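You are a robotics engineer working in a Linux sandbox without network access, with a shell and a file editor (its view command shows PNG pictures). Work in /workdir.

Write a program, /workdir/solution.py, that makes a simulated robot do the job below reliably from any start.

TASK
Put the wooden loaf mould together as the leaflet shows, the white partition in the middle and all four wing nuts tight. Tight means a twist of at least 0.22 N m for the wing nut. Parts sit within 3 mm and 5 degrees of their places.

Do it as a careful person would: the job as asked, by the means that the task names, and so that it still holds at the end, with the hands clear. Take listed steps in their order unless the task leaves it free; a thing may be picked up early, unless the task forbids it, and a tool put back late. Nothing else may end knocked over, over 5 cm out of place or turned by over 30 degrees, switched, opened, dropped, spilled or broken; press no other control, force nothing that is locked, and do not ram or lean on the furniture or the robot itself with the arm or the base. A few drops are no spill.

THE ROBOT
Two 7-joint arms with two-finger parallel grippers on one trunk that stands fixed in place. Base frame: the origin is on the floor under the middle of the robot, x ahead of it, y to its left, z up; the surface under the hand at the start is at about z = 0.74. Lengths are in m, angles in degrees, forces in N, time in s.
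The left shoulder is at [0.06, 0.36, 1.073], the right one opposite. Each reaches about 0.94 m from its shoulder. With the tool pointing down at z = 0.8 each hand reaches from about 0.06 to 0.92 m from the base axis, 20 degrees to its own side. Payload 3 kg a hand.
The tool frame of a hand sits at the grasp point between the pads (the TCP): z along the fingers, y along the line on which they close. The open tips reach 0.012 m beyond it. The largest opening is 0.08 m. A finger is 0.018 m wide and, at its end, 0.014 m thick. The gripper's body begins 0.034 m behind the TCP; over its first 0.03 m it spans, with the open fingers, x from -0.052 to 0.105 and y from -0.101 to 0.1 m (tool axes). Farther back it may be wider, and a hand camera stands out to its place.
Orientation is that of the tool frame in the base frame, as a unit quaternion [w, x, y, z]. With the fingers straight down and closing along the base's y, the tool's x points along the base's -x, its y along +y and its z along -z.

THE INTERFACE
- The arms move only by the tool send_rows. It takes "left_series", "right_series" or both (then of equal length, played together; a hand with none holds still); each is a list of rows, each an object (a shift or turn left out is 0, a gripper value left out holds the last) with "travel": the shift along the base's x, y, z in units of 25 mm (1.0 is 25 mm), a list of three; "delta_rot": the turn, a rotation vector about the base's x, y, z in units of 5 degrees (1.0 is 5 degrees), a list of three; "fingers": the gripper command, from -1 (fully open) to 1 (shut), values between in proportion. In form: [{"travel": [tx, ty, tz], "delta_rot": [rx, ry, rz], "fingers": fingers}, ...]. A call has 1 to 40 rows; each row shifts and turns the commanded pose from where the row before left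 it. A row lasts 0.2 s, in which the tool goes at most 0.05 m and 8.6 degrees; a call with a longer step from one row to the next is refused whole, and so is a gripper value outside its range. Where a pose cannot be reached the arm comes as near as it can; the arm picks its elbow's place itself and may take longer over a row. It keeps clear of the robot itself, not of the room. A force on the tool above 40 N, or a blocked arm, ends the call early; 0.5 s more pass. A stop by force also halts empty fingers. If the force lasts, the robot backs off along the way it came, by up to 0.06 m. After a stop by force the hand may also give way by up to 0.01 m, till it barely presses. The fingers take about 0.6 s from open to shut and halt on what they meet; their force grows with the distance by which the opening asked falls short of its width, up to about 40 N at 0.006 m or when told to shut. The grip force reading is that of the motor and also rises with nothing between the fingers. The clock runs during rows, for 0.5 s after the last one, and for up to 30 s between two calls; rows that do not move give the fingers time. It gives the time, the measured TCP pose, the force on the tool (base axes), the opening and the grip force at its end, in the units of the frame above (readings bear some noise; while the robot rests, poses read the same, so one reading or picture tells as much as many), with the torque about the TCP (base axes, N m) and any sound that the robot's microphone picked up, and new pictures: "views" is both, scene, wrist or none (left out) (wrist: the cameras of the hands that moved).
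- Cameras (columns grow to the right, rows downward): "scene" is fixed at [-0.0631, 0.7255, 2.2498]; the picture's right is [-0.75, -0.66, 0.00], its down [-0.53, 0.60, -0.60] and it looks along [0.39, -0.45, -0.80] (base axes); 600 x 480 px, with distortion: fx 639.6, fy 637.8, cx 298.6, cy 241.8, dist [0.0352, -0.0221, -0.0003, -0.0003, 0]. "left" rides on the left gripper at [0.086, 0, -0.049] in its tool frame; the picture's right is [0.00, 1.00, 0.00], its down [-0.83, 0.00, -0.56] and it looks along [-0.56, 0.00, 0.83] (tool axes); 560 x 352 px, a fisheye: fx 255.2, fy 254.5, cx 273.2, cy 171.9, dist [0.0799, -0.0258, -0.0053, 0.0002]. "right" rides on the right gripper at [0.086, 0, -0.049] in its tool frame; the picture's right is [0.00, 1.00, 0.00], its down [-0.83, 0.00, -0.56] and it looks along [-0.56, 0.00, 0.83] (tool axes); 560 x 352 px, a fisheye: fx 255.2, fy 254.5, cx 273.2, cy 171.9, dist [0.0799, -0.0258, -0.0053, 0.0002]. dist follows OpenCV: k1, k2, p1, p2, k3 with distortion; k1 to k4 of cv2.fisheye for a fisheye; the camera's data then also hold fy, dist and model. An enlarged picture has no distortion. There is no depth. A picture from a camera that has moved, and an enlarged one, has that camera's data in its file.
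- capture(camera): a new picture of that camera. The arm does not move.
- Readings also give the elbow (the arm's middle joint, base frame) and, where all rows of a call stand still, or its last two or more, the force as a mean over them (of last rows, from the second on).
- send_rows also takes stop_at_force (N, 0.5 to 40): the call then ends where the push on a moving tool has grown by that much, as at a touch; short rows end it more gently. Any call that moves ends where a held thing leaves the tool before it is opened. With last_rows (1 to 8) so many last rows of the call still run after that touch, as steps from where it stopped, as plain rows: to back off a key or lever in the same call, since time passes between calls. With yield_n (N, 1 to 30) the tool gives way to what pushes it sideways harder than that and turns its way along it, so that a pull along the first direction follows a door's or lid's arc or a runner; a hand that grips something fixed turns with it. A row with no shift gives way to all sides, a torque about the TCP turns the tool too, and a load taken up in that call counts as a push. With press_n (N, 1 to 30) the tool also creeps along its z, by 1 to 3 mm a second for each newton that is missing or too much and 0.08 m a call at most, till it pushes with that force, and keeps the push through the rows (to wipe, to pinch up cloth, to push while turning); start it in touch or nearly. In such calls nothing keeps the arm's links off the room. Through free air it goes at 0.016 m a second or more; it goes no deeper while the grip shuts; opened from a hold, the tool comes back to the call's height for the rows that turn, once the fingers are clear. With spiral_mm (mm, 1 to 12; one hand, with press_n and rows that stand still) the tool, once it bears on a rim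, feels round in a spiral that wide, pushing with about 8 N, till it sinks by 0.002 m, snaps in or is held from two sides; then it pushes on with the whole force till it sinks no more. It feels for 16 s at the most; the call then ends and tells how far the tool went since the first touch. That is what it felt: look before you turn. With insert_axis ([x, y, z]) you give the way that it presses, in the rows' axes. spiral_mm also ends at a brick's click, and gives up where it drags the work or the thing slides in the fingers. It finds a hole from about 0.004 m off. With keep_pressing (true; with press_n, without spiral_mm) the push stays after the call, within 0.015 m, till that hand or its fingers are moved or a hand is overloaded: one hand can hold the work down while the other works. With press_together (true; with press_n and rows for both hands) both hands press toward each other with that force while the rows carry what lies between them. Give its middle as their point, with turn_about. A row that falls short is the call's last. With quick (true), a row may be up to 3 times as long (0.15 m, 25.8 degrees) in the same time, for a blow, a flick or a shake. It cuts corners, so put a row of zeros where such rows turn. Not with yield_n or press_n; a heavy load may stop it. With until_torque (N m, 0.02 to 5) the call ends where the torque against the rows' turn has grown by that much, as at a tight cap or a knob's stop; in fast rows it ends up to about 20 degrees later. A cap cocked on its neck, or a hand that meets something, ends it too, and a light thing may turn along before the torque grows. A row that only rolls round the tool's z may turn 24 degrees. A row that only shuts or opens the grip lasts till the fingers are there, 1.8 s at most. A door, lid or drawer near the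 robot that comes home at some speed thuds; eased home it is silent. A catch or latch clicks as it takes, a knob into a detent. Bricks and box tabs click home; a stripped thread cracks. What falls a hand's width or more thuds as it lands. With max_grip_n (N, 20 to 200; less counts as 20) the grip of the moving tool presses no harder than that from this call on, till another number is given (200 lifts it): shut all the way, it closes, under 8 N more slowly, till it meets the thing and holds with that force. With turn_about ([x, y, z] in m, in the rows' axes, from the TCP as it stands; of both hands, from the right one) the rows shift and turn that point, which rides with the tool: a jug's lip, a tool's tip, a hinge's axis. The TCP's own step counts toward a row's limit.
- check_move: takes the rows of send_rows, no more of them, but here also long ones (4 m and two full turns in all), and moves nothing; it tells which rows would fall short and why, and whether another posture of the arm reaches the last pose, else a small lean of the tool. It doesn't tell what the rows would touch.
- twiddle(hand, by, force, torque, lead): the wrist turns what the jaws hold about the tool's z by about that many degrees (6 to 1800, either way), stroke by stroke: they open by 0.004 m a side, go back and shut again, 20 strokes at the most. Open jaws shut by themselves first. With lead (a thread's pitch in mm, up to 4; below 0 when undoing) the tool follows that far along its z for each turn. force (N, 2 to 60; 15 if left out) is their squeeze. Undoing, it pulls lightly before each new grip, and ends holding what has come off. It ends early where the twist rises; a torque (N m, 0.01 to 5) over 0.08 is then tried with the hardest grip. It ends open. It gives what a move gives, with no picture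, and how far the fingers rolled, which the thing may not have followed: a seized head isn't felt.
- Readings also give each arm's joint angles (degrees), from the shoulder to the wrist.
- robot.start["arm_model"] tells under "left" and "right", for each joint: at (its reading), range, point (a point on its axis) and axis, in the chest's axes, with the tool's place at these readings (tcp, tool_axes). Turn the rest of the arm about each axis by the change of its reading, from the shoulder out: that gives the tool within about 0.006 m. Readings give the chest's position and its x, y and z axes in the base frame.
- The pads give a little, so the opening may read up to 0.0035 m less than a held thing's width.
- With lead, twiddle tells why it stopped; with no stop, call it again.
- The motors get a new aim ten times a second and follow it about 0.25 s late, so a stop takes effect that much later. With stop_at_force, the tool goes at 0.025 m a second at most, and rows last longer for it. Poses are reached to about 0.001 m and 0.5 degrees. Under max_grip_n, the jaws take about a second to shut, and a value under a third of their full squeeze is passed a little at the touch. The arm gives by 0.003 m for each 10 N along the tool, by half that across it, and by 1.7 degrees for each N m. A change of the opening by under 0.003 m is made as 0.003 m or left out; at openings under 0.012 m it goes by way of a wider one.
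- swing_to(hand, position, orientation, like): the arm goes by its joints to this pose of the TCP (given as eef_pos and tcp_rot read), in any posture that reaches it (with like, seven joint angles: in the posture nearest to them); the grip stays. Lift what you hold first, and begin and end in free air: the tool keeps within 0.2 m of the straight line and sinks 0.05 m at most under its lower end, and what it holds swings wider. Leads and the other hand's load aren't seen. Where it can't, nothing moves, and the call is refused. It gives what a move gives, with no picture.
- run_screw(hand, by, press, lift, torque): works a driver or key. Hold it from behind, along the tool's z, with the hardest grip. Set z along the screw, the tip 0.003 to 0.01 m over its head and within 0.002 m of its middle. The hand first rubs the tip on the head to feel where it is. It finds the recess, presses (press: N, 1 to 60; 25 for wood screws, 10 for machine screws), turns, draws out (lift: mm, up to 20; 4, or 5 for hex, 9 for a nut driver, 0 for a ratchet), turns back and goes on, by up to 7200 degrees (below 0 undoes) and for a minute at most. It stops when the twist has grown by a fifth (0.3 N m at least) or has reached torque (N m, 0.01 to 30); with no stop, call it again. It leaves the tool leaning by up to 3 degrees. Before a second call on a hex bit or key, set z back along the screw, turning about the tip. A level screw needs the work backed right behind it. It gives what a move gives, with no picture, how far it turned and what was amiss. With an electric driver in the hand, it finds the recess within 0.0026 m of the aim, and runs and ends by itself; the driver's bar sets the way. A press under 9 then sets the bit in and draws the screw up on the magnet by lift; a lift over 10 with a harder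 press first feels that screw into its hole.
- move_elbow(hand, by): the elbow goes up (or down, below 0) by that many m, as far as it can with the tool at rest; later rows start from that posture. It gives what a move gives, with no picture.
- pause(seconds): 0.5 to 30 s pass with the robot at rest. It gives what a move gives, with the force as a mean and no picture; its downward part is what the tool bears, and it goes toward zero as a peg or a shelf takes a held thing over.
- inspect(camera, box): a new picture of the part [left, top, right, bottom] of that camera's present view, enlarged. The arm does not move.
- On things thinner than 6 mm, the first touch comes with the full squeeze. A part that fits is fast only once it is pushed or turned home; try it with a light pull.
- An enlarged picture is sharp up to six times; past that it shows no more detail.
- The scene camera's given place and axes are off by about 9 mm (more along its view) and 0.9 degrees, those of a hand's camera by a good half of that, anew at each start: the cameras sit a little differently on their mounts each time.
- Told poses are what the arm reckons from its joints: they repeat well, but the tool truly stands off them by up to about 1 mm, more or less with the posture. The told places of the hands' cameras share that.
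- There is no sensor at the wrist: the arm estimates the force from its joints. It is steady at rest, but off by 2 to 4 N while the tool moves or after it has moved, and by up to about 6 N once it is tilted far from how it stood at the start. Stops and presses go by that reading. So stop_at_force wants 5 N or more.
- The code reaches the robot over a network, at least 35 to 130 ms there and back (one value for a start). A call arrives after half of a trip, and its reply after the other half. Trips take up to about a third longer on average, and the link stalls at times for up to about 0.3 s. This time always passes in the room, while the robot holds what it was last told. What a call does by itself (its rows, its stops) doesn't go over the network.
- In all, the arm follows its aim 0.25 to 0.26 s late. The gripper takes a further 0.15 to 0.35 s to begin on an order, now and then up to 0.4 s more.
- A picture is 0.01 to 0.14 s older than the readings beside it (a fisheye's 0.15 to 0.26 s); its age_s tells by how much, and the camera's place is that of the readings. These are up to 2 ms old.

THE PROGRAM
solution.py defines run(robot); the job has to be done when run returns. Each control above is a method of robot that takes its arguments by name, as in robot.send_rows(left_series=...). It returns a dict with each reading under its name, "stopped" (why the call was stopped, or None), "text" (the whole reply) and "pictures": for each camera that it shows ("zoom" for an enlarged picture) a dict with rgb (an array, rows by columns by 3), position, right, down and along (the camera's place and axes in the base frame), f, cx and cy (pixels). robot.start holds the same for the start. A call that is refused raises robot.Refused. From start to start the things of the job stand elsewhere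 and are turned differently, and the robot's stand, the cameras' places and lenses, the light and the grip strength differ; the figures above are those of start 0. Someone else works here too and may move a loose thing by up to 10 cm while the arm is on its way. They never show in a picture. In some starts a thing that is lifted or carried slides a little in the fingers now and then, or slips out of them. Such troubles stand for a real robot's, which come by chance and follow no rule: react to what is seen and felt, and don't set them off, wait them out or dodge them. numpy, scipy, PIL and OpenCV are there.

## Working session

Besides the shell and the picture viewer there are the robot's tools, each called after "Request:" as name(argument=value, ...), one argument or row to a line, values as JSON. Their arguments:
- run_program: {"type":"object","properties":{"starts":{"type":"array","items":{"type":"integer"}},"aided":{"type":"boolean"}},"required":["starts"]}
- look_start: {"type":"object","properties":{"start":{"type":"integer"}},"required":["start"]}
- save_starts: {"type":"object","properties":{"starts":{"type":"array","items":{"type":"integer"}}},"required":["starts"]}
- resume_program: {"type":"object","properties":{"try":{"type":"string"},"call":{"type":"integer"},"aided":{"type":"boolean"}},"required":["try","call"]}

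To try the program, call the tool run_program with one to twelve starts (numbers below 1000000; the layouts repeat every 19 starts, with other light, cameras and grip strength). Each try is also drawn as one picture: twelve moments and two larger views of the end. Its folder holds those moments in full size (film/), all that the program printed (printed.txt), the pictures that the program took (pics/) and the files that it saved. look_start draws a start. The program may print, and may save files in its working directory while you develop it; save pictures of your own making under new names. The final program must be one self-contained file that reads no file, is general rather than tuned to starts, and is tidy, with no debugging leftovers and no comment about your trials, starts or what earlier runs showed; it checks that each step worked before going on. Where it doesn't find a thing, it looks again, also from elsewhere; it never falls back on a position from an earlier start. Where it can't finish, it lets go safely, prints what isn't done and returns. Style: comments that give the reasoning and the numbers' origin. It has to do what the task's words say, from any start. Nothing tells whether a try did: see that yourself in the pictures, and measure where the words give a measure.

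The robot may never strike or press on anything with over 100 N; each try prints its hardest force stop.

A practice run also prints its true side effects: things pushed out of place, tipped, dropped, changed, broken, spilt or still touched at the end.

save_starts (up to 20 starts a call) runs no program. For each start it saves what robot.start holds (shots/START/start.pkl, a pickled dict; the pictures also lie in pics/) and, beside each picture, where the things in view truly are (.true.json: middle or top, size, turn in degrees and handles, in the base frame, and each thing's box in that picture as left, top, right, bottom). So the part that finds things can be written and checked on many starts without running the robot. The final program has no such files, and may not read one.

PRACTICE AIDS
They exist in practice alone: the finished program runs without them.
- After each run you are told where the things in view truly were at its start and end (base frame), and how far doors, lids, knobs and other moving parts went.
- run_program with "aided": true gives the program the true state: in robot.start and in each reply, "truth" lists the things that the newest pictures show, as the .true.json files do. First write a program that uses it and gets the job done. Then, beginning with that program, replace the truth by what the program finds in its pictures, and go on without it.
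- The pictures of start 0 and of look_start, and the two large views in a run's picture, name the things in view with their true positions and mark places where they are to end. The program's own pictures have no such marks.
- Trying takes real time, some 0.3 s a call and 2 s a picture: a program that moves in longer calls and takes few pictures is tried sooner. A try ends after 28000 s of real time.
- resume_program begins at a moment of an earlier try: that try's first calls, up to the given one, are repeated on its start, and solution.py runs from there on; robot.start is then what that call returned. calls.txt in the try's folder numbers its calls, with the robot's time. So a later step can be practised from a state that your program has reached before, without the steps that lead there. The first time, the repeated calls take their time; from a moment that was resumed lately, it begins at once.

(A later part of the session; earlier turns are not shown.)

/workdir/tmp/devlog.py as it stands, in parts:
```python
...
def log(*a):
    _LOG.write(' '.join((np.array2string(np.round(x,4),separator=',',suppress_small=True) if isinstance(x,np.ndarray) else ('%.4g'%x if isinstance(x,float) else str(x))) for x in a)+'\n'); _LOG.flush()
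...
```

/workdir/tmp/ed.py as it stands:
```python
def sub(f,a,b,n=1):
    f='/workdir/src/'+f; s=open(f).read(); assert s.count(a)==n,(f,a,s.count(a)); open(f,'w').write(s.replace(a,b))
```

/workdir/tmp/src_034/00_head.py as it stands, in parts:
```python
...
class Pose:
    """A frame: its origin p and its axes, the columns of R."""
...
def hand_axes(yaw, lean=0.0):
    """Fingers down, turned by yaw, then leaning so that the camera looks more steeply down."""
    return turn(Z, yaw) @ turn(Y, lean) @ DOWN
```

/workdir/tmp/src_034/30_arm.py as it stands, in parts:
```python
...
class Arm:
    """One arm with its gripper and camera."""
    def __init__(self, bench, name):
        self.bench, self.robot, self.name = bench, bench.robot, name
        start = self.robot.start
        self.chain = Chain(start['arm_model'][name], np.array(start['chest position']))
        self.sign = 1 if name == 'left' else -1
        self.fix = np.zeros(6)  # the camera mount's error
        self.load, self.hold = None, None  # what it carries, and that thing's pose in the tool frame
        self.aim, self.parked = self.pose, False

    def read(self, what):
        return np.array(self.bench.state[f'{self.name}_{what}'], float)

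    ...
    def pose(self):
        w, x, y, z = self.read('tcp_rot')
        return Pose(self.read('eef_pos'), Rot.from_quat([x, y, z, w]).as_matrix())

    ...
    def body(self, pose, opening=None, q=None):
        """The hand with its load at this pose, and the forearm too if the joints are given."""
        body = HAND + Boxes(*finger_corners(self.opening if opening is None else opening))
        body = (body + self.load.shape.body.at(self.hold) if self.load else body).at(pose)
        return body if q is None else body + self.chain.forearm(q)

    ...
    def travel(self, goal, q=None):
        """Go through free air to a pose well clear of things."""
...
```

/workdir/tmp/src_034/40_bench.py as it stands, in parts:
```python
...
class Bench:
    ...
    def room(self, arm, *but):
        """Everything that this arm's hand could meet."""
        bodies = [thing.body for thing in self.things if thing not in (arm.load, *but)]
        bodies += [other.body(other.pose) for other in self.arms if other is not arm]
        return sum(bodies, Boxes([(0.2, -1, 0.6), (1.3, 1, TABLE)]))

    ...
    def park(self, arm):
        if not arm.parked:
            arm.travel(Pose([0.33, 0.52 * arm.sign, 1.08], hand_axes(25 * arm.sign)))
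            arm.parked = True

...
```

```bash
cd /workdir && cat >> tmp/devlog.py <<'E'
_call0=Arm.call
def _call1(self,control,**k):
    try: return _call0(self,control,**k)
    finally:
        s=self.bench.state['stopped']
        if s and 'grew by the amount' not in s: log('STOP',' > '.join(f.name for f in traceback.extract_stack()[-9:-1] if f.name!='g'),'t',self.bench.state['t'],self.pose.p,s[:260])
Arm.call=_call1
E
cat tmp/ed.py; cat tmp/dg.sh; cat src/50_wood.py
```

```text
def sub(f,a,b,n=1):
    f='/workdir/src/'+f; s=open(f).read(); assert s.count(a)==n,(f,a,s.count(a)); open(f,'w').write(s.replace(a,b))
#!/bin/bash
for d in /workdir/runs/$1_start*; do echo "== $(basename $d) shuts $(grep -c ' shut t' $d/log.txt) pinches $(grep -c 'pinched t' $d/log.txt)"; grep -E "^EXC|^FALLEN|^STAND|^SLIDE|^OPEN|PRINT the mould|not done|GUARD|Traceback|^TIGHT" $d/log.txt | sed 's/ > line > send > call//; s/EXC carry_on > /! /; s/ > /./g' | awk '/^TIGHT/{printf "T%s ",$2; next} {print}' | cut -c1-${2:-130}; done


GRIP_DEPTH = 0.013  # the TCP below a part's top: the pads bear fully, and the camera still sees the top
ALONG = {SIDE: (0, 0.02, -0.02, 0.04, -0.04, 0.06, -0.06),  # farther off its middle, a side swivels in a weak grip
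         WALL: (0, 0.015, -0.015, 0.03, -0.03)}
SEATS = {'side': [flat(0, s * STUD_Y, BASE_TOP - TABLE, 90 + 90 * s) for s in (-1, 1)],  # the grooves face inward
         'end wall': [flat(s * GROOVE_X, 0, BASE_TOP - TABLE, 90) for s in (-1, 1)],
         'partition': [flat(0, 0, BASE_TOP - TABLE, 90)],
         'nut': [Pose([x, y, SIDE_TOP - TABLE]) for x, y, _ in STUDS]}


def width(part, hold):
    """What lies between the fingers of a part held so."""
    return 2 * np.abs(hold.R[1]) @ part.shape.body.half[0]


def grip_on(part, hold, askew):
    """The hand's pose for a hold, turned by so many degrees about the part's length."""
    return (part.pose @ hold.inv()).turned(part.pose.R[:, 0], askew)


class Woodwork(Bench):
    """Putting the sides and the walls in."""
    drawn = np.zeros(3)  # how far the mould has been slid

    def free_seats(self, name):
        return [seat for seat in SEATS[name] if not any(part.seat is seat for part in self.things)]

    def grips(self, arm, part):
        """Ways to take a standing part from above: (cost, the part's pose in the tool frame, opening)."""
        room, found = self.room(arm, part), []
        for along in ALONG[part.shape]:
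            for yaw in (0, 180):
                hold = Pose([along, 0, HEIGHT - GRIP_DEPTH], hand_axes(yaw)).inv()
                grip = part.pose @ hold.inv()
                for spare in (0.008, 0.005, 0.003, 0.002):
                    opening = width(part, hold) + 2 * spare
                    hand = HAND + Boxes(*finger_corners(opening))
                    if min(hand.at(grip.back(way)).gap(room) for way in (0, 0.02, 0.05)) > 0.002:
                        found.append((30 * abs(along) + 50 * (0.008 - spare), hold, opening))
                        break
        return found

    def best_way(self, part, place):
        """The easiest way to bring a part to a place: (cost, arm, hold, opening, place); the arm is None for none."""
        found = [(99, None, None, None, place)]
        for arm in self.arms:
            for cost, hold, opening in self.grips(arm, part):
                for end in both_ways([place]) if part.shape is WALL else [place]:
                    hands = [(pose @ hold.inv()).moved(0.1 * Z) for pose in (part.pose, end)]
                    if max(arm.stretch(hand.p) for hand in hands) < FARTHEST + 0.01:
                        strains = [min(map(arm.chain.strain, arm.chain.postures(hand)), default=10) for hand in hands]
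                        found.append((cost + sum(s * s for s in strains), arm, hold, opening, end))
        return min(found, key=lambda way: way[0])

    def put_next(self, name):
        """Pair the loose parts of a kind with the free seats, and put in the easiest of them."""
        parts, seats = self.loose(name), self.free_seats(name)
        ways = {(part, seat): self.best_way(part, self.base.pose @ seat) for part in parts for seat in seats}
        order = min(permutations(seats), key=lambda order: sum(ways[pair][0] for pair in zip(parts, order)))
        part, seat = min(zip(parts, order), key=lambda pair: ways[pair][0])
        _, arm, hold, opening, place = ways[part, seat]
        log(name, arm and arm.name, hold and hold.p, opening, _)
        if arm:
            self.take(arm, part, hold, opening)
            if name == 'side':
                self.put_side(arm, seat)
            else:
                self.put_wall(arm, seat, place)
            return self.place_mould(self.base.pose)
        # No arm reaches both the part and its seat, so one hands it to the other by way of the table.
        _, arm, hold, opening, _ = self.best_way(part, part.pose)
        if not arm:
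            return self.stand_up(part)
        self.take(arm, part, hold, opening)
        self.put_aside(arm, min(self.arms, key=lambda one: one.stretch(place.p)))

    def check_hold(self, arm, view):
        """Measure how the part sits in the fingers, which leave it free in the plane of their pads; False if unclear.

        One picture tells its distance to 3 mm only. So it is taken to have slid the way of its weight, if at
        all, unless that doesn't fit the picture.
        """
        part, down = arm.load, unit(-arm.pose.R[2] * [1, 0, 1])
        across = np.cross(Y, down)

        def fitted(slid, aside, swivel, slack, shape=EDGE_ON[part.shape]):
            guess = Pose(slid * down + aside * across, turn(Y, swivel)) @ arm.hold
            pose, support, count = fit(shape, arm.pose @ guess, [view], (0.004, 0.002, 0.001, 0.0005),
                                       (slack, 0.0003, 0.003, 0.4, 3, 0.4), axes=arm.pose.R @ np.c_[across, Y, down])
            return support * (count > 20), pose

        support, pose = fitted(0, 0, 0, 0.0002, part.outline)
        for starts in (product(np.arange(-3, 7) * 0.004, [0], [0], [0.0002]),
                       product(np.arange(-2, 4) * 0.006, (-0.007, 0, 0.007), range(-27, 28, 9), [0.003])):
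            if support < 0.55:  # among so many starts some fit a little better by chance
                best = max((fitted(*start) for start in starts), key=lambda f: f[0])
                support, pose = best if best[0] > max(support + 0.15, 0.5) else (support, pose)
        hold = arm.pose.inv() @ pose
        log('   hold', (hold @ arm.hold.inv()).p * 1000, rotvec(hold.R @ arm.hold.R.T).round(2), support, 'op', arm.opening)
        dump('whold%d' % self.state['t'], (pk(view), arm.fix, arm.hold.p, arm.hold.R, part.shape is SIDE, part.pose.p, part.pose.R))
        keep('hold', view, part.outline, pose)
        way, swing = hold.inv().gap(arm.hold.inv())
        if support > 0.4:  # a small change may as well be the picture's error
            arm.hold = hold if way > 0.003 or swing > 2 else arm.hold.toward(hold, 0.5)
        part.pose = arm.pose @ arm.hold
        return support > 0.4

    def grasp(self, arm, part, hold, opening, q=None, askew=0):
        """Look at a part once more, and shut the fingers on it; if they come askew, they turn it to fit."""
        arm.travel(grip_on(part, hold, askew).back(0.09), q)
        arm.fingers(0.08)
        pose = self.refit(part.outline, part.pose, [arm.look()], screens(self.things, part))
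        if not pose:
            raise Lost(f'the {part.name} has been moved')
        part.pose = pose
        grip = grip_on(part, hold, askew)
        arm.fingers(opening)
        arm.line(grip.back(GRIP_DEPTH + 0.018), step=0.02, still=0)
        if arm.line(grip, step=0.005, stop_at_force=10) and arm.pose.gap(grip)[0] > 0.003:
            raise Lost(f'the fingers met something on the way to the {part.name}')
        arm.fingers(0, max_grip_n=200)
        st(arm, 'shut')
        if not -0.004 < arm.opening - width(part, hold) < 0.004 + 0.0004 * abs(askew):
            raise Lost(f'the {part.name} was missed')

    def take(self, arm, part, hold, *how):
        """Lift a part clear of the cleats."""
        part.lifts += 1
        if part.lifts > 5:  # standing it up takes two, handing it over one more
            raise Trouble(f'the {part.name} gets no nearer to its place')
        self.handled, self.came_from = part, part.pose(MIDDLE)
        self.grasp(arm, part, hold, *how)
        arm.load, arm.hold = part, hold
        arm.shift(0.035 * Z, step=0.01)
        # If it hangs by the fingertips, or who knows how, it goes back to be taken anew.
        if not self.check_hold(arm, arm.look()) or arm.hold.inv().gap(hold.inv())[0] > 0.014:
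            arm.shift(-0.035 * Z, step=0.004, stop_at_force=7)
            part.pose = arm.pose @ arm.hold
            self.let_go(arm, away=-0.07 * arm.aim.R[:, 2])
            raise Lost(f'the {part.name} has slid in the fingers')

    def let_go(self, arm, opening=None, away=0.06 * Z):
        arm.load = None
        arm.fingers(opening or arm.opening + 0.012)
        arm.shift(away, step=0.015)

    def push_home(self, arm, goal, forces, jammed):
        """Push the held part down to the hand's goal; True once it is there. Above jammed, force is no use."""
        for force in forces:
            arm.line(goal.moved(-0.006 * Z), step=0.005, stop_at_force=force, still=0)
            short = arm.pose.p[2] - goal.p[2]
            st(arm, 'push %.1f' % (short * 1000), (self.state['stopped'] or '')[:20])
            if not 0.004 < short < jammed:
                break
        return short < 0.004

    def put_side(self, arm, seat):
        """Lower the held side over its two studs."""
        above = STUD_TOP - BASE_TOP + 0.006
        outward = self.base.pose.R @ unit(seat.p * Y)
        for _ in range(3):
            # The held side hides what is under it, so the base is looked at from beside it.
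            over, room = (self.base.pose @ seat @ arm.hold.inv()).moved((above + 0.015) * Z), self.room(arm)
            stands = [over.moved(out * outward + back * over.R[:, 0]) for out in (0.075, -0.15) for back in (0.05, 0)]
            arm.travel(next((pose for pose in stands if arm.stretch(pose.p) < FARTHEST and arm.chain.postures(pose)
                             and arm.body(pose).gap(room) > 0.015), over))
            view = arm.look()
            self.check_hold(arm, view)
            self.refit_mould([view], arm)
            goal = self.base.pose @ seat @ arm.hold.inv()
            arm.line(goal.moved((above + 0.01) * Z), goal.moved(above * Z))
            arm.load.seat = seat  # should it slip now, its seat is the first place to look for it
            if self.push_home(arm, goal, (8, 18), above - 0.012):
                # Out against its studs, the side leaves the walls the most room; the base gives a little.
                arm.shift(0.002 * outward, step=0.001)
                self.base.pose = self.base.pose.moved(0.001 * outward)
                return self.let_go(arm)
            arm.line(goal.moved((above + 0.015) * Z), step=0.01)
            arm.load.seat = None
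        raise Trouble('a side does not go onto its studs')

    def put_wall(self, arm, seat, place):
        """Slide the held wall down its grooves."""
        for _ in range(3):
            # From beside its place, the held wall leaves both grooves' mouths in view.
            aside = self.base.pose.R[:, 0] * (-0.026 if seat.p[0] > 0 else 0.026)
            arm.travel((place @ arm.hold.inv()).moved((HEIGHT + 0.024) * Z + aside))
            view = arm.look()
            self.check_hold(arm, view)
            self.refit_mould([view], arm)
            ends = []
            for side in self.named('side'):
                mouth, others = np.array([side.seat.inv()(seat.p)[0], 0.009, HEIGHT]), screens(self.things, side)
                pose = self.refit(SIDE, side.pose, [view], others) or side.pose
                close = arm.zoom(cube(pose(mouth), 0.022))
                slack = 0.002, 0.002, 0.0002, 0.05, 0.05, 0.3
                pose = fit(SIDE, pose, [close], (0.001, 0.0005, 0.0003), slack, others)[0]
                keep('groove', close, SIDE, pose)
                ends.append(pose(mouth))
            along = (ends[1] - ends[0]) * np.sign((ends[1] - ends[0]) @ place.R[:, 0])
            place = flat(*np.mean(ends, 0) - HEIGHT * Z, heading(along))
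            arm.load.seat = seat
            if self.slot_in(arm, place):
                return self.let_go(arm)
            arm.shift((place.p[2] + HEIGHT + 0.02 - (arm.pose @ arm.hold).p[2]) * Z, step=0.01)
            arm.load.seat = None
        raise Trouble('a wall does not go into its grooves')

    def slot_in(self, arm, place):
        """Bring a wall into its grooves; True once it is down.

        A groove is only 1 mm wider than the wall. So the wall goes in leaning, with one lower edge first,
        and that edge is pushed against the grooves' flanks: the loose mould gives way and lines up with it.
        """
        side = -np.sign(place.R[:, 1] @ arm.outward(place.p))  # it leans toward the shoulder

        def hand(out, up, lean):
            """With the lower edge so far beyond the flank and above the grooves' mouths (mm)."""
            heel = Pose([0, side * (5.5 + out) / 1000, HEIGHT + up / 1000], turn(X, -side * lean))
            return place @ heel @ Pose([0, -side * WALL_HALF[1], 0]) @ arm.hold.inv()

        arm.line(hand(-3, 14, 15), hand(-3, 5, 15))
        for step in ((-3, -1.8, 15), (1.5, -3, 15), (2.5, -5, 7), (3, -9, 0)):
            if arm.line(hand(*step), step=0.0015, spin=2.5, still=0, stop_at_force=16):
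                st(arm, 'slot %s stopped' % (step,))
                return False
        self.place_mould(self.base.pose.moved(side * 0.002 * place.R[:, 1]))
        return self.push_home(arm, hand(2, -1000 * HEIGHT, 0), (10, 20), HEIGHT)

    def best_shift(self, part):
        """The best shift of the mould for the work at its studs and at a fallen part; None if it gains little."""
        mould, leaflet = self.mould().body.at(self.base.pose), bulk(self.named('leaflet'))
        others = [(thing.body, min(mould.gap(thing.body) - 0.001, 0.008)) for thing in self.things if not thing.seat]

        def want(shift):
            """How much reach is missing, or room for the hand, which sweeps 0.125 m round a stud."""
            crowded = 0.4 * (0.09 - mould.at(Pose(shift)).gap(part.body, 0.09)) if part else 0
            return crowded + max(max(min(arm.stretch(top) for arm in self.arms) - FARTHEST + 0.012,
                                     0.14 - rod(top + 0.04 * Z, top + 0.15 * Z, 0.001).gap(leaflet, 0.14))
                                 for top in self.base.pose(STUDS) + shift)

        def clear(shift):
            return (min(map(self.inside, self.base.pose(STUDS) + shift)) > -0.026 and all(
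                mould.at(Pose(t * shift)).gap(body) > need for body, need in others for t in (0.25, 0.5, 0.75, 1)))

        # The mould stays within 5 cm of where it stood, unless a fallen part can't be got at otherwise.
        shifts = [far * turn(Z, a) @ X for far in (0, 0.015, 0.03, 0.043, 0.06, 0.09, 0.12) for a in range(0, 360, 10)]
        shifts = [shift for shift in shifts if part or not shift.any() or np.linalg.norm(self.drawn + shift) < 0.044]
        best = next(filter(clear, sorted(shifts, key=lambda shift: want(shift) + 0.1 * np.linalg.norm(shift))))
        log('want', want(0 * X), want(best), best)
        return best if want(0 * X) - want(best) > 0.004 else None

    def draw_mould(self, part=None):
        """Slide the mould by one of its sides to where the hands can work better; False if it stays."""
        shift = self.best_shift(part)
        sides = [] if shift is None else self.seated('side')
        ways = [(self.best_way(side, side.pose.moved(shift)), side) for side in sides]
        (_, arm, hold, opening, _), side = min(ways, key=lambda way: way[0][0], default=([None] * 5, None))
        if arm:
            self.grasp(arm, side, hold, opening)
            start = arm.pose.p
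            arm.shift(shift, step=0.004, stop_at_force=20)
            self.drawn = self.drawn + arm.pose.p - start
            self.place_mould(self.base.pose.moved((arm.pose.p - start) * [1, 1, 0]))
            self.let_go(arm)
            self.refit_mould([arm.look()], arm)
        return bool(arm)
```

```bash
cd /workdir && cat > tmp/edit1.py <<'E'
exec(open('/workdir/tmp/ed.py').read())
sub('30_arm.py',"""        self.aim, self.parked = self.pose, False
""","""        self.home = Pose([0.33, 0.52 * self.sign, 1.08], hand_axes(25 * self.sign))  # out of the other arm's way
        self.aim, self.parked = self.pose, False
""")
sub('40_bench.py','''        """Everything that this arm's hand could meet."""
        bodies = [thing.body for thing in self.things if thing not in (arm.load, *but)]
        bodies += [other.body(other.pose) for other in self.arms if other is not arm]
''','''        """Everything that this arm's hand could meet; before a parked arm moves, the other one goes home."""
        bodies = [thing.body for thing in self.things if thing not in (arm.load, *but)]
        bodies += [other.body(other.home if arm.parked else other.pose) for other in self.arms if other is not arm]
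''')
sub('40_bench.py',"arm.travel(Pose([0.33, 0.52 * arm.sign, 1.08], hand_axes(25 * arm.sign)))","arm.travel(arm.home)")
E
python tmp/edit1.py && tmp/mk.sh tmp/e0.py && cat src/55_right.py
```

```text
BULGES = 0.06, 1  # how far a carried part may swing out of the straight line: as wished, and if need be


def holds(part):
    """Ways to take a fallen part, the best first: by its faces at its top or, if it lies flat, across its height.

    Each is the part's pose in the tool frame, and how far askew the fingers come.
    """
    half, found = part.shape.body.half[0], []
    for face in (0, np.sign(part.pose.R[2, 1])):
        frame, top = Pose(MIDDLE, turn(X, -90 * face)), half[1 if face else 2]
        for yaw, lean, along, short in product((0, 180), range(-48, 49, 12), ALONG[part.shape], (0, 3, 9)):
            # The pads' lowest corner goes 25 mm deep, or nearly through the part, or so many mm less.
            depth = min(0.025, 2 * top - 0.0007) - short / 1000
            corner = np.abs(hand_axes(0, lean)[2]) @ [0.009, 0, 0.0124]
            hold = (frame @ Pose([along, 0, top - depth + corner], hand_axes(yaw, lean))).inv()
            if depth > 0.006 and HAND.gap(part.shape.body.at(hold)) > 0.004:
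                for askew in [0] if face or abs(part.pose.R[2, 0]) > 0.5 else (0, 11, -11, 22, -22):
                    hands = grip_on(part, hold, askew), stance(part, hold) @ hold.inv()
                    leans = [180 - tilt(hand) for hand in hands]
                    if max(leans) < 85:
                        cost = 4 * abs(face) + 0.1 * short + 150 * abs(along) * half[0] + 0.1 * abs(askew)
                        found.append((cost + sum((a / 45) ** 2 for a in leans), hold, askew))
    return [way for _, *way in sorted(found, key=lambda f: f[0])]


def stance(part, hold):
    """How a part held so is set down at the origin: upright or, if a finger lies under its foot, on its end."""
    ways = [turn(Y, 90), turn(Y, -90)] if abs(hold.R[1, 2]) > 0.7 else [np.eye(3)]
    return resting(part.shape, min(ways, key=lambda R: (R @ hold.R.T)[2, 2]), 0)


def reaches(arm, pose, opening, room, start):
    """An easy posture in which the hand gets from the start to this pose and back along its fingers; or None."""
    fingers = Boxes(*finger_corners(opening))
    if (fingers.at(pose).gap(room) > -0.0002 and HAND.at(pose).gap(room) > 0.004
            and all((HAND + fingers).at(pose.back(way)).gap(room) > 0.001 for way in (0.006, 0.03, 0.06, 0.09))):
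        q = arm.posture(pose, room, start)
        if q is not None and arm.chain.strain(q) < 2.8:
            return q
    return None


class Righting(Woodwork):
    """Standing a fallen side or wall up again.

    The jaws span its height but not its length. So one that lies flat is taken across its height and stood on
    its end; from there it is taken by its faces and stood on its foot.
    """
    def picks(self, arm, part, margin=0.0015):
        """The ways in which an arm can take a fallen part, the best first: (hold, opening, posture, askew)."""
        room, floor = self.room(arm, part).widened(margin), Boxes([(-1, -1, -1), (1, 1, 0)])
        for hold, askew in holds(part):
            grip = grip_on(part, hold, askew)
            if HAND.at(stance(part, hold) @ hold.inv()).gap(floor) > 0.015:
                for spare in (0.014, 0.007):
                    opening = width(part, hold) + spare + 0.0005 * abs(askew)
                    q = reaches(arm, grip, opening, room, grip.back(0.09))
                    if q is not None:
                        yield hold, opening, q, askew
                        break

    def standing_place(self, arm, part, hold, taker, start, bulge):
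        """A pose and posture to set a part down in the open, where the taker can take it; or None.

        Should the part slip, it is to fall a short way and onto the table. So the place lies well within the
        table, and the way there from the posture at the start swings out no farther than the bulge.
        """
        room, pose = self.room(arm, part), stance(part, hold)
        tall = bulk(thing for thing in self.things if thing is not part and thing.name != 'board')
        spots = sorted(self.free_spots(arm, taker, part), key=lambda spot: np.linalg.norm(spot - part.pose.p)
                       - 3 * rod(spot, spot + 0.1 * Z, 0.001).gap(tall, 0.12) - 3 * min(self.inside(spot), 0.12))
        for spot in spots[:40]:
            found = []
            for yaw in range(0, 360, 30):
                there = Thing(part.name, part.shape, flat(*spot, yaw) @ pose)
                hand = there.pose @ hold.inv()
                if there.body.at(Pose(0.001 * Z)).gap(room.widened(0.01)) > 0:
                    q = reaches(arm, hand, width(part, hold) + 0.012, room.widened(0.005), hand.moved(0.05 * Z))
                    if q is not None and arm.chain.bulge(start, q) < bulge:
                        found.append((arm.chain.strain(q) + 0.3 * np.linalg.norm(q - start), there, q))
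            for _, there, q in sorted(found, key=lambda f: f[0]):
                was, part.pose = part.pose, there.pose
                follows = self.grips(taker, part) if tilt(part.pose) < 10 else next(self.picks(taker, part), None)
                part.pose = was
                if follows:
                    return there.pose, q
        return None

    def put_aside(self, arm, taker):
        """Stand the held part on a free spot."""
        part = arm.load
        places = (self.standing_place(arm, part, arm.hold, taker, arm.q, most) for most in BULGES)
        found = next(filter(None, places), None)
        if not found:
            raise Trouble(f'there is no place to put the {part.name} down')
        place, q = found
        log('   aside', place(MIDDLE), 'lean %.0f' % angle((place @ arm.hold.inv()).R[:, 2], -Z), np.degrees(q).round())
        arm.travel((place @ arm.hold.inv()).moved(0.05 * Z), q)
        self.check_hold(arm, arm.look())
        hand = place @ arm.hold.inv()
        arm.line(hand.moved(0.015 * Z), step=0.012)
        arm.line(hand.moved(-0.006 * Z), step=0.003, stop_at_force=7)
        st(arm, 'stood %.1f' % ((arm.pose.p - hand.p)[2] * 1000))
        part.pose = place
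        self.let_go(arm, away=-0.07 * arm.aim.R[:, 2])

    def slides(self, arm, part):
        """Level ways, as lists of shifts, that bring a fallen part to where it can be taken; the shortest first."""
        middle, lying = part.pose(MIDDLE), turn(Z, heading(part.pose.R[:, 0])) @ turn(X, 90)
        # It slides over what it lies on, and pushes nuts aside; anything else is in its way.
        sunk, raised = (part.body.at(Pose(by * Z)) for by in (-0.012, 0.003))
        room = sum((box for box in self.room(arm, part, *self.loose('nut'))
                    if box.gap(sunk) > min(box.gap(part.body), 0) - 0.003), Boxes())
        need = min(raised.gap(room), 0.001) - 0.001
        spots = np.reshape(self.free_spots(arm, arm, part, margin=-0.01), (-1, 3))
        ways, seen = [[(0, 0)]], {(0, 0)}
        for way in ways:  # it grows as a front, in steps of 12 mm
            shifts = 0.012 * np.c_[way, np.zeros(len(way))]
            for spot in spots[np.abs(middle + shifts[-1] - spots)[:, :2].max(1) < 0.0061]:
                if len(way) > 2:
                    was, part.pose = part.pose, resting(part.shape, lying, 0).moved(spot)
                    taken = any(next(self.picks(one, part, 0.006), None) for one in self.arms)
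                    part.pose = was
                    if taken:
                        yield shifts
            for step in ((1, 0), (0, 1), (-1, 0), (0, -1), (1, 1), (1, -1), (-1, 1), (-1, -1)):
                cell = way[-1][0] + step[0], way[-1][1] + step[1]
                if cell not in seen and len(way) < 24:
                    seen.add(cell)
                    shift = 0.012 * np.r_[cell, 0]
                    if self.inside(middle + shift) > -0.01 and raised.at(Pose(shift)).gap(room) > need:
                        ways.append(way + [cell])

    def press_on(self, arm, part, shifts):
        """A hand pose and posture with the shut fingertips on a part's upper face, clear all the way; or None."""
        room, hand = self.room(arm, part), HAND + Boxes(*finger_corners(0))
        face = part.pose(MIDDLE + np.sign(part.pose.R[2, 1]) * part.shape.body.half[0, 1] * Y)
        path = [0.05 * Z, *shifts[::2], shifts[-1], shifts[-1] + 0.05 * Z]
        for lean in (0, 15, -15, 30, -30, 45, -45):
            found = []
            for yaw in range(0, 360, 30):
                pose = Pose(face, hand_axes(yaw, lean)) @ Pose([0.009 * np.sign(lean), 0, -0.0124])
                if (HAND.at(pose).gap(part.body) > 0.003
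                        and all(hand.at(pose.moved(by)).gap(room) > 0.002 for by in path)):
                    q = arm.posture(pose, room)
                    end = None if q is None else arm.chain.ik(q, pose.moved(shifts[-1]))
                    if end is not None:
                        found.append((max(arm.chain.strain(q), arm.chain.strain(end)), pose, q))
            if found and min(f[0] for f in found) < 2.8:
                return min(found, key=lambda f: f[0])[1:]
        return None

    def slide_out(self, part, arms):
        """Press the fingertips onto a part that no hand can take where it lies, and slide it into the open.

        Rubber holds on wood three times as well as wood on the table, so a light push is enough.
        """
        # If it has been pushed from this place before, that way is blocked.
        blocked = [way for start, way in self.pushes if np.linalg.norm(part.pose(MIDDLE) - start) < 0.01]
        for arm in arms:
            ways = (shifts for shifts in self.slides(arm, part) if all(angle(shifts[1], way) > 50 for way in blocked))
            for shifts in islice(ways, 8):
                found = self.press_on(arm, part, shifts)
                if found:
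                    pose, q = found
                    log('SLIDE', part.name, arm.name, shifts[-1], len(shifts), 'lean %.0f' % angle(pose.R[:, 2], -Z), np.degrees(q).round())
                    arm.travel(pose.moved(0.07 * Z), q)
                    arm.fingers(0)
                    arm.line(pose.moved(0.02 * Z), step=0.02, still=0)
                    arm.line(pose.moved(-0.012 * Z), step=0.003, stop_at_force=7)
                    st(arm, 'on it %.1f' % ((arm.pose.p - pose.p)[2] * 1000))
                    if abs(arm.pose.p[2] - pose.p[2]) > 0.005:  # else something other than the part would be dragged
                        raise Lost(f'the {part.name} was not felt where it seemed to lie')
                    self.pushes += [(part.pose(MIDDLE), shifts[1])]
                    arm.line(*map(arm.aim.moved, shifts - 0.0025 * Z), step=0.009)  # 8 N, by the arm's give
                    st(arm, 'slid', self.state['stopped'])
                    arm.shift((pose.p[2] + 0.06 - arm.aim.p[2]) * Z, step=0.02)
                    part.pose = part.pose.moved(shifts[-1])
                    raise Lost(f'the {part.name} has been slid into the open')

    def open_up(self, part):
        """Take a wall or else a side out of the mould again, to get at a part that lies deep in it."""
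        blocking = self.seated('end wall', 'partition') or self.seated('side')
        near = [other for other in blocking if other.body.gap(part.body, 0.2) < 0.15]
        ways = [(self.best_way(other, other.pose), other) for other in near]
        (_, arm, hold, opening, _), other = min(ways, key=lambda way: way[0][0], default=([None] * 5, None))
        if not arm:
            raise Trouble(f'no hand can take the {part.name}')
        log('OPEN UP', other.name, arm.name)
        self.take(arm, other, hold, opening)
        arm.shift((STUD_TOP + 0.015 - other.pose.p[2]) * Z, step=0.01)
        other.seat = None
        self.put_aside(arm, arm)

    def stand_up(self, part):
        """Take a part in whatever way it can be taken, and stand it in the open: on its foot, or first on its end."""
        arms = sorted(self.arms, key=lambda arm: abs(arm.stretch(part.pose(MIDDLE)) - 0.55))
        ways = ((arm, *way) for most in BULGES for arm in arms for way in islice(self.picks(arm, part), 6)
                if self.standing_place(arm, part, way[0], arm, way[2], most))
        arm, *way = next(ways, [None])
        if not arm:
            self.slide_out(part, arms)
            beside = (np.abs(self.base.pose.inv()(part.pose(MIDDLE))[:2]) > BASE_HALF).any()
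            if beside and self.draw_mould(part):
                raise Lost(f'the mould has been drawn away from the {part.name}')
            return self.open_up(part)
        log('STAND', part.name, arm.name, 'lean %.0f' % angle((part.pose @ way[0].inv()).R[:, 2], -Z), way[0].inv().p, way[1], np.degrees(way[2]).round(), way[3])
        self.take(arm, part, *way)
        self.put_aside(arm, arm)
```

Request:
run_program(
  starts=[205,203,212,213,214,215,216,217,218,219,220,221],
)

```text
start 205: the program ran to its end; ended at 2214 s after 1285 calls; force stops 0; side effects: none; picture: runs/036_start205/film.png
truly, at the start (base frame, m): studded base board middle [0.53, 0.144, 0.786], turned 14.0 degrees; grooved side middle [0.491, 0.339, 0.779], turned -168.0 degrees; end wall middle [0.56, 0.444, 0.779], turned -81.0 degrees; grooved side middle [0.504, -0.122, 0.779], turned 11.0 degrees; end wall middle [0.508, -0.198, 0.779], turned -81.0 degrees; loaf partition middle [0.519, -0.268, 0.779], turned -81.0 degrees; wing nut middle [0.366, 0.374, 0.746], turned 158.0 degrees; wing nut middle [0.469, 0.432, 0.752], turned -28.0 degrees; wing nut middle [0.347, -0.246, 0.752], turned 15.0 degrees; wing nut middle [0.385, -0.314, 0.752], turned -155.0 degrees; left mould parts board middle [0.525, 0.408, 0.749], turned -81.0 degrees; right mould parts board middle [0.468, -0.2, 0.749], turned -81.0 degrees; loaf mould leaflet middle [0.848, 0.067, 0.873], turned -88.0 degrees
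truly, at the end (base frame, m): studded base board middle [0.528, 0.144, 0.786], turned 13.0 degrees; grooved side middle [0.515, 0.196, 0.79], turned -167.0 degrees; end wall middle [0.62, 0.166, 0.79], turned 13.0 degrees; grooved side middle [0.539, 0.094, 0.79], turned 13.0 degrees; end wall middle [0.433, 0.123, 0.79], turned -167.0 degrees; loaf partition middle [0.527, 0.145, 0.79], turned -167.0 degrees; wing nut middle [0.401, 0.169, 0.833], turned 174.0 degrees; wing nut middle [0.632, 0.221, 0.833], turned 26.0 degrees; wing nut middle [0.424, 0.067, 0.833], turned 168.0 degrees; wing nut middle [0.655, 0.12, 0.833], turned 59.0 degrees; left mould parts board middle [0.525, 0.408, 0.749], turned -81.0 degrees

start 203: the program ran to its end; ended at 1548 s after 840 calls; force stops 0; side effects: none; picture: runs/036_start203/film.png
truly, at the start (base frame, m): studded base board middle [0.678, 0.002, 0.786], turned -10.0 degrees; grooved side middle [0.604, 0.239, 0.779], turned 176.0 degrees; end wall middle [0.725, 0.356, 0.779], turned -96.0 degrees; grooved side middle [0.615, -0.192, 0.779], turned 5.0 degrees; end wall middle [0.662, -0.265, 0.779], turned -85.0 degrees; loaf partition middle [0.668, -0.334, 0.779], turned -85.0 degrees; wing nut middle [0.637, 0.385, 0.752], turned 58.0 degrees; wing nut middle [0.785, 0.391, 0.752], turned 133.0 degrees; wing nut middle [0.509, -0.292, 0.752], turned 82.0 degrees; wing nut middle [0.523, -0.337, 0.756], turned -10.0 degrees; left mould parts board middle [0.682, 0.331, 0.749], turned -96.0 degrees; right mould parts board middle [0.622, -0.263, 0.749], turned -85.0 degrees
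truly, at the end (base frame, m): studded base board middle [0.638, 0.007, 0.786], turned -11.0 degrees; grooved side middle [0.647, 0.059, 0.79], turned 169.0 degrees; end wall middle [0.543, 0.028, 0.79], turned -11.0 degrees; grooved side middle [0.627, -0.044, 0.79], turned -11.0 degrees; end wall middle [0.731, -0.011, 0.79], turned -11.0 degrees; loaf partition middle [0.637, 0.006, 0.79], turned -11.0 degrees; wing nut middle [0.533, 0.081, 0.833], turned -111.0 degrees; wing nut middle [0.764, 0.035, 0.833], turned -112.0 degrees; wing nut middle [0.512, -0.021, 0.833], turned -119.0 degrees; wing nut middle [0.744, -0.067, 0.833], turned -30.0 degrees

start 212: the program ran to its end; ended at 1814 s after 967 calls; force stops 0; side effects: none; picture: runs/036_start212/film.png
truly, at the start (base frame, m): studded base board middle [0.715, -0.036, 0.786], turned -93.0 degrees; grooved side middle [0.708, 0.208, 0.779], turned -164.0 degrees; end wall middle [0.675, 0.305, 0.779], turned -94.0 degrees; grooved side middle [0.659, -0.255, 0.779], turned 1.0 degrees; end wall middle [0.717, -0.347, 0.779], turned -95.0 degrees; loaf partition middle [0.711, -0.416, 0.779], turned -95.0 degrees; wing nut middle [0.486, 0.299, 0.752], turned 62.0 degrees; wing nut middle [0.684, 0.365, 0.752], turned -133.0 degrees; wing nut middle [0.539, -0.332, 0.752], turned -153.0 degrees; wing nut middle [0.611, -0.37, 0.752], turned 16.0 degrees; left mould parts board middle [0.633, 0.278, 0.749], turned -94.0 degrees; right mould parts board middle [0.677, -0.338, 0.749], turned -95.0 degrees
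truly, at the end (base frame, m): studded base board middle [0.714, -0.037, 0.786], turned -94.0 degrees; grooved side middle [0.661, -0.034, 0.79], turned -94.0 degrees; end wall middle [0.718, 0.059, 0.79], turned 86.0 degrees; grooved side middle [0.765, -0.041, 0.79], turned 86.0 degrees; end wall middle [0.706, -0.133, 0.79], turned 86.0 degrees; loaf partition middle [0.715, -0.038, 0.79], turned -94.0 degrees; wing nut middle [0.669, 0.084, 0.833], turned 78.0 degrees; wing nut middle [0.773, 0.078, 0.833], turned 117.0 degrees; wing nut middle [0.654, -0.151, 0.833], turned -100.0 degrees; wing nut middle [0.758, -0.158, 0.833], turned -21.0 degrees

start 213: the program ran to its end; ended at 2058 s after 1133 calls; force stops 0; side effects: none; picture: runs/036_start213/film.png
truly, at the start (base frame, m): studded base board middle [0.521, -0.084, 0.786], turned 3.0 degrees; grooved side middle [0.447, 0.201, 0.779], turned -97.0 degrees; end wall middle [0.546, 0.231, 0.779], turned -101.0 degrees; grooved side middle [0.48, -0.268, 0.779], turned -6.0 degrees; end wall middle [0.511, -0.349, 0.779], turned -96.0 degrees; loaf partition middle [0.504, -0.418, 0.779], turned -96.0 degrees; wing nut middle [0.583, 0.191, 0.752], turned 23.0 degrees; wing nut middle [0.639, 0.266, 0.752], turned -80.0 degrees; wing nut middle [0.388, -0.308, 0.752], turned -6.0 degrees; wing nut middle [0.405, -0.43, 0.752], turned -98.0 degrees; right mould parts board middle [0.472, -0.339, 0.749], turned -96.0 degrees; loaf mould leaflet middle [0.801, 0.065, 0.873], turned -94.0 degrees; left mould parts board middle [0.501, 0.21, 0.749], turned -101.0 degrees
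truly, at the end (base frame, m): studded base board middle [0.478, -0.083, 0.786], turned 2.0 degrees; grooved side middle [0.475, -0.031, 0.79], turned -178.0 degrees; end wall middle [0.381, -0.087, 0.79], turned -178.0 degrees; grooved side middle [0.479, -0.135, 0.79], turned 3.0 degrees; end wall middle [0.572, -0.08, 0.79], turned -178.0 degrees; loaf partition middle [0.476, -0.084, 0.79], turned -178.0 degrees; wing nut middle [0.358, -0.036, 0.833], turned 174.0 degrees; wing nut middle [0.594, -0.027, 0.833], turned 82.0 degrees; wing nut middle [0.362, -0.14, 0.833], turned 169.0 degrees; wing nut middle [0.598, -0.131, 0.833], turned -152.0 degrees; right mould parts board middle [0.472, -0.339, 0.749], turned -96.0 degrees

start 214: the program ran to its end; ended at 1848 s after 995 calls; force stops 0; side effects: none; picture: runs/036_start214/film.png
truly, at the start (base frame, m): studded base board middle [0.699, 0.058, 0.786], turned -86.0 degrees; grooved side middle [0.726, 0.422, 0.779], turned 177.0 degrees; end wall middle [0.7, 0.386, 0.779], turned -93.0 degrees; grooved side middle [0.671, -0.163, 0.779], turned -4.0 degrees; end wall middle [0.706, -0.242, 0.779], turned -94.0 degrees; loaf partition middle [0.702, -0.312, 0.779], turned -94.0 degrees; wing nut middle [0.541, 0.396, 0.752], turned 176.0 degrees; wing nut middle [0.736, 0.473, 0.746], turned -98.0 degrees; wing nut middle [0.507, -0.138, 0.747], turned -78.0 degrees; wing nut middle [0.617, -0.254, 0.752], turned 151.0 degrees; left mould parts board middle [0.659, 0.359, 0.749], turned -93.0 degrees; right mould parts board middle [0.666, -0.234, 0.749], turned -94.0 degrees
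truly, at the end (base frame, m): studded base board middle [0.698, 0.058, 0.786], turned -86.0 degrees; grooved side middle [0.751, 0.061, 0.79], turned 94.0 degrees; end wall middle [0.691, 0.153, 0.79], turned 94.0 degrees; grooved side middle [0.646, 0.053, 0.79], turned -86.0 degrees; end wall middle [0.704, -0.039, 0.79], turned 94.0 degrees; loaf partition middle [0.698, 0.056, 0.79], turned 94.0 degrees; wing nut middle [0.638, 0.171, 0.833], turned 128.0 degrees; wing nut middle [0.741, 0.179, 0.833], turned 83.0 degrees; wing nut middle [0.655, -0.064, 0.833], turned 85.0 degrees; wing nut middle [0.759, -0.056, 0.833], turned 89.0 degrees

start 215: the program ran to its end; ended at 2333 s after 1397 calls; force stops 0; side effects: none; picture: runs/036_start215/film.png
truly, at the start (base frame, m): studded base board middle [0.673, -0.068, 0.786], turned -141.0 degrees; grooved side middle [0.605, 0.179, 0.779], turned -169.0 degrees; end wall middle [0.678, 0.26, 0.779], turned -83.0 degrees; grooved side middle [0.663, -0.298, 0.779], turned 0.0 degrees; end wall middle [0.703, -0.375, 0.779], turned -90.0 degrees; loaf partition middle [0.702, -0.445, 0.779], turned -90.0 degrees; wing nut middle [0.478, 0.217, 0.748], turned -81.0 degrees; wing nut middle [0.475, 0.262, 0.748], turned -8.0 degrees; wing nut middle [0.512, -0.39, 0.752], turned 50.0 degrees; wing nut middle [0.7, -0.485, 0.75], turned 46.0 degrees; left mould parts board middle [0.642, 0.226, 0.749], turned -83.0 degrees; right mould parts board middle [0.663, -0.37, 0.749], turned -90.0 degrees
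truly, at the end (base frame, m): studded base board middle [0.633, -0.063, 0.786], turned -142.0 degrees; grooved side middle [0.6, -0.022, 0.79], turned -142.0 degrees; end wall middle [0.707, -0.004, 0.79], turned 38.0 degrees; grooved side middle [0.664, -0.104, 0.79], turned 38.0 degrees; end wall middle [0.556, -0.122, 0.79], turned 38.0 degrees; loaf partition middle [0.632, -0.063, 0.79], turned -142.0 degrees; wing nut middle [0.508, -0.095, 0.833], turned -63.0 degrees; wing nut middle [0.694, 0.05, 0.833], turned 114.0 degrees; wing nut middle [0.572, -0.177, 0.833], turned 119.0 degrees; wing nut middle [0.758, -0.032, 0.833], turned 32.0 degrees

start 216: the program ran to its end; ended at 1946 s after 1126 calls; force stops 0; side effects: none; picture: runs/036_start216/film.png
truly, at the start (base frame, m): studded base board middle [0.683, 0.004, 0.786], turned -33.0 degrees; grooved side middle [0.688, 0.236, 0.779], turned -169.0 degrees; end wall middle [0.686, 0.311, 0.779], turned -91.0 degrees; grooved side middle [0.653, -0.222, 0.779], turned -4.0 degrees; end wall middle [0.688, -0.301, 0.779], turned -94.0 degrees; loaf partition middle [0.684, -0.371, 0.779], turned -94.0 degrees; wing nut middle [0.504, 0.26, 0.752], turned -173.0 degrees; wing nut middle [0.633, 0.367, 0.752], turned 97.0 degrees; wing nut middle [0.512, -0.28, 0.752], turned -157.0 degrees; wing nut middle [0.587, -0.388, 0.752], turned -92.0 degrees; right mould parts board middle [0.649, -0.294, 0.749], turned -94.0 degrees; left mould parts board middle [0.646, 0.281, 0.749], turned -91.0 degrees
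truly, at the end (base frame, m): studded base board middle [0.643, -0.013, 0.786], turned -34.0 degrees; grooved side middle [0.672, 0.031, 0.79], turned 146.0 degrees; end wall middle [0.563, 0.042, 0.79], turned -34.0 degrees; grooved side middle [0.613, -0.056, 0.79], turned -34.0 degrees; end wall middle [0.721, -0.066, 0.79], turned -34.0 degrees; loaf partition middle [0.642, -0.011, 0.79], turned -34.0 degrees; wing nut middle [0.516, 0.011, 0.833], turned 121.0 degrees; wing nut middle [0.575, 0.097, 0.833], turned -40.0 degrees; wing nut middle [0.77, -0.036, 0.833], turned 125.0 degrees; wing nut middle [0.711, -0.122, 0.833], turned -160.0 degrees

start 217: the program ran to its end; ended at 1696 s after 950 calls; force stops 0; side effects: none; picture: runs/036_start217/film.png
truly, at the start (base frame, m): studded base board middle [0.571, 0.087, 0.786], turned 80.0 degrees; grooved side middle [0.495, 0.32, 0.779], turned -2.0 degrees; end wall middle [0.538, 0.421, 0.779], turned -92.0 degrees; grooved side middle [0.51, -0.166, 0.779], turned -8.0 degrees; end wall middle [0.539, -0.248, 0.779], turned -98.0 degrees; loaf partition middle [0.529, -0.317, 0.779], turned -98.0 degrees; wing nut middle [0.421, 0.24, 0.746], turned 104.0 degrees; wing nut middle [0.428, 0.516, 0.746], turned 52.0 degrees; wing nut middle [0.633, -0.244, 0.752], turned 161.0 degrees; wing nut middle [0.428, -0.321, 0.752], turned -38.0 degrees; left mould parts board middle [0.497, 0.392, 0.749], turned -92.0 degrees; right mould parts board middle [0.5, -0.238, 0.749], turned -98.0 degrees; loaf mould leaflet middle [0.832, 0.192, 0.873], turned -76.0 degrees
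truly, at the end (base frame, m): studded base board middle [0.559, 0.088, 0.786], turned 80.0 degrees; grooved side middle [0.609, 0.078, 0.79], turned 80.0 degrees; end wall middle [0.576, 0.182, 0.79], turned 79.0 degrees; grooved side middle [0.507, 0.097, 0.79], turned -100.0 degrees; end wall middle [0.541, -0.007, 0.79], turned -100.0 degrees; loaf partition middle [0.558, 0.087, 0.79], turned -100.0 degrees; wing nut middle [0.529, 0.214, 0.833], turned -119.0 degrees; wing nut middle [0.631, 0.195, 0.833], turned 60.0 degrees; wing nut middle [0.589, -0.037, 0.833], turned -109.0 degrees; wing nut middle [0.487, -0.018, 0.833], turned -59.0 degrees; left mould parts board middle [0.497, 0.393, 0.749], turned -92.0 degrees

start 218: the program ran to its end; ended at 1778 s after 994 calls; force stops 0; side effects: none; picture: runs/036_start218/film.png
truly, at the start (base frame, m): studded base board middle [0.629, -0.076, 0.786], turned -103.0 degrees; grooved side middle [0.579, 0.179, 0.779], turned 6.0 degrees; end wall middle [0.609, 0.285, 0.779], turned -84.0 degrees; grooved side middle [0.533, -0.305, 0.779], turned -3.0 degrees; end wall middle [0.569, -0.384, 0.779], turned -93.0 degrees; loaf partition middle [0.566, -0.453, 0.779], turned -93.0 degrees; wing nut middle [0.417, 0.124, 0.747], turned -72.0 degrees; wing nut middle [0.446, 0.326, 0.752], turned -97.0 degrees; wing nut middle [0.389, -0.371, 0.752], turned 40.0 degrees; wing nut middle [0.448, -0.471, 0.752], turned -89.0 degrees; right mould parts board middle [0.53, -0.376, 0.749], turned -93.0 degrees; left mould parts board middle [0.572, 0.251, 0.749], turned -84.0 degrees
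truly, at the end (base frame, m): studded base board middle [0.589, -0.069, 0.786], turned -103.0 degrees; grooved side middle [0.538, -0.058, 0.79], turned -103.0 degrees; end wall middle [0.61, 0.024, 0.79], turned -103.0 degrees; grooved side middle [0.638, -0.081, 0.79], turned 77.0 degrees; end wall middle [0.566, -0.163, 0.79], turned -103.0 degrees; loaf partition middle [0.588, -0.07, 0.79], turned 77.0 degrees; wing nut middle [0.565, 0.058, 0.833], turned -115.0 degrees; wing nut middle [0.666, 0.034, 0.833], turned 65.0 degrees; wing nut middle [0.512, -0.172, 0.833], turned -20.0 degrees; wing nut middle [0.613, -0.196, 0.833], turned 141.0 degrees; right mould parts board middle [0.53, -0.377, 0.749], turned -93.0 degrees

start 219: the program ran to its end; ended at 1946 s after 1107 calls; force stops 0; side effects: none; picture: runs/036_start219/film.png
truly, at the start (base frame, m): studded base board middle [0.622, -0.049, 0.786], turned 89.0 degrees; grooved side middle [0.463, 0.139, 0.779], turned -113.0 degrees; end wall middle [0.615, 0.29, 0.779], turned -90.0 degrees; grooved side middle [0.602, -0.286, 0.779], turned -13.0 degrees; end wall middle [0.624, -0.37, 0.779], turned -103.0 degrees; loaf partition middle [0.609, -0.438, 0.779], turned -103.0 degrees; wing nut middle [0.707, 0.279, 0.752], turned 21.0 degrees; wing nut middle [0.703, 0.329, 0.752], turned 153.0 degrees; wing nut middle [0.455, -0.161, 0.746], turned -19.0 degrees; wing nut middle [0.533, -0.377, 0.752], turned 30.0 degrees; right mould parts board middle [0.586, -0.356, 0.749], turned -103.0 degrees; left mould parts board middle [0.574, 0.26, 0.749], turned -90.0 degrees
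truly, at the end (base frame, m): studded base board middle [0.621, -0.049, 0.786], turned 88.0 degrees; grooved side middle [0.569, -0.048, 0.79], turned -92.0 degrees; end wall middle [0.625, 0.046, 0.79], turned 88.0 degrees; grooved side middle [0.674, -0.052, 0.79], turned 88.0 degrees; end wall middle [0.617, -0.146, 0.79], turned 88.0 degrees; loaf partition middle [0.621, -0.051, 0.79], turned 88.0 degrees; wing nut middle [0.677, 0.067, 0.833], turned 172.0 degrees; wing nut middle [0.573, 0.07, 0.833], turned -54.0 degrees; wing nut middle [0.566, -0.166, 0.833], turned 138.0 degrees; wing nut middle [0.67, -0.169, 0.833], turned -9.0 degrees

start 220: the program ran to its end; ended at 1840 s after 1014 calls; force stops 0; side effects: none; picture: runs/036_start220/film.png
truly, at the start (base frame, m): studded base board middle [0.613, 0.072, 0.786], turned -96.0 degrees; grooved side middle [0.589, 0.257, 0.779], turned -3.0 degrees; end wall middle [0.58, 0.394, 0.779], turned -88.0 degrees; grooved side middle [0.512, -0.2, 0.779], turned -178.0 degrees; end wall middle [0.588, -0.248, 0.779], turned -85.0 degrees; loaf partition middle [0.594, -0.318, 0.779], turned -85.0 degrees; wing nut middle [0.583, 0.353, 0.752], turned -24.0 degrees; wing nut middle [0.381, 0.462, 0.748], turned 85.0 degrees; wing nut middle [0.406, -0.309, 0.752], turned 99.0 degrees; wing nut middle [0.688, -0.314, 0.752], turned 36.0 degrees; right mould parts board middle [0.548, -0.247, 0.749], turned -85.0 degrees; left mould parts board middle [0.541, 0.363, 0.749], turned -88.0 degrees; loaf mould leaflet middle [0.878, 0.042, 0.873], turned -97.0 degrees
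truly, at the end (base frame, m): studded base board middle [0.611, 0.071, 0.786], turned -96.0 degrees; grooved side middle [0.663, 0.065, 0.79], turned 84.0 degrees; end wall middle [0.622, 0.166, 0.79], turned -96.0 degrees; grooved side middle [0.558, 0.076, 0.79], turned -96.0 degrees; end wall middle [0.6, -0.025, 0.79], turned -96.0 degrees; loaf partition middle [0.61, 0.07, 0.79], turned 84.0 degrees; wing nut middle [0.675, 0.183, 0.833], turned -116.0 degrees; wing nut middle [0.572, 0.194, 0.833], turned 106.0 degrees; wing nut middle [0.547, -0.041, 0.833], turned -16.0 degrees; wing nut middle [0.65, -0.052, 0.833], turned -42.0 degrees; left mould parts board middle [0.541, 0.363, 0.749], turned -88.0 degrees

start 221: the program ran to its end; ended at 1704 s after 971 calls; force stops 0; side effects: none; picture: runs/036_start221/film.png
truly, at the start (base frame, m): studded base board middle [0.654, 0.07, 0.786], turned -80.0 degrees; grooved side middle [0.592, 0.279, 0.779], turned 11.0 degrees; end wall middle [0.661, 0.421, 0.779], turned -82.0 degrees; grooved side middle [0.486, -0.301, 0.779], turned -89.0 degrees; end wall middle [0.647, -0.241, 0.779], turned -80.0 degrees; loaf partition middle [0.659, -0.31, 0.779], turned -80.0 degrees; wing nut middle [0.731, 0.37, 0.752], turned 48.0 degrees; wing nut middle [0.47, 0.402, 0.751], turned -161.0 degrees; wing nut middle [0.564, -0.134, 0.749], turned -155.0 degrees; wing nut middle [0.566, -0.291, 0.752], turned 108.0 degrees; right mould parts board middle [0.607, -0.243, 0.749], turned -80.0 degrees; left mould parts board middle [0.626, 0.386, 0.749], turned -82.0 degrees
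truly, at the end (base frame, m): studded base board middle [0.653, 0.069, 0.786], turned -80.0 degrees; grooved side middle [0.704, 0.077, 0.79], turned 100.0 degrees; end wall middle [0.637, 0.163, 0.79], turned -80.0 degrees; grooved side middle [0.601, 0.06, 0.79], turned -80.0 degrees; end wall middle [0.669, -0.026, 0.79], turned -80.0 degrees; loaf partition middle [0.652, 0.068, 0.79], turned -80.0 degrees; wing nut middle [0.684, 0.195, 0.833], turned 179.0 degrees; wing nut middle [0.582, 0.177, 0.833], turned 112.0 degrees; wing nut middle [0.622, -0.056, 0.833], turned 107.0 degrees; wing nut middle [0.724, -0.038, 0.833], turned 3.0 degrees
```

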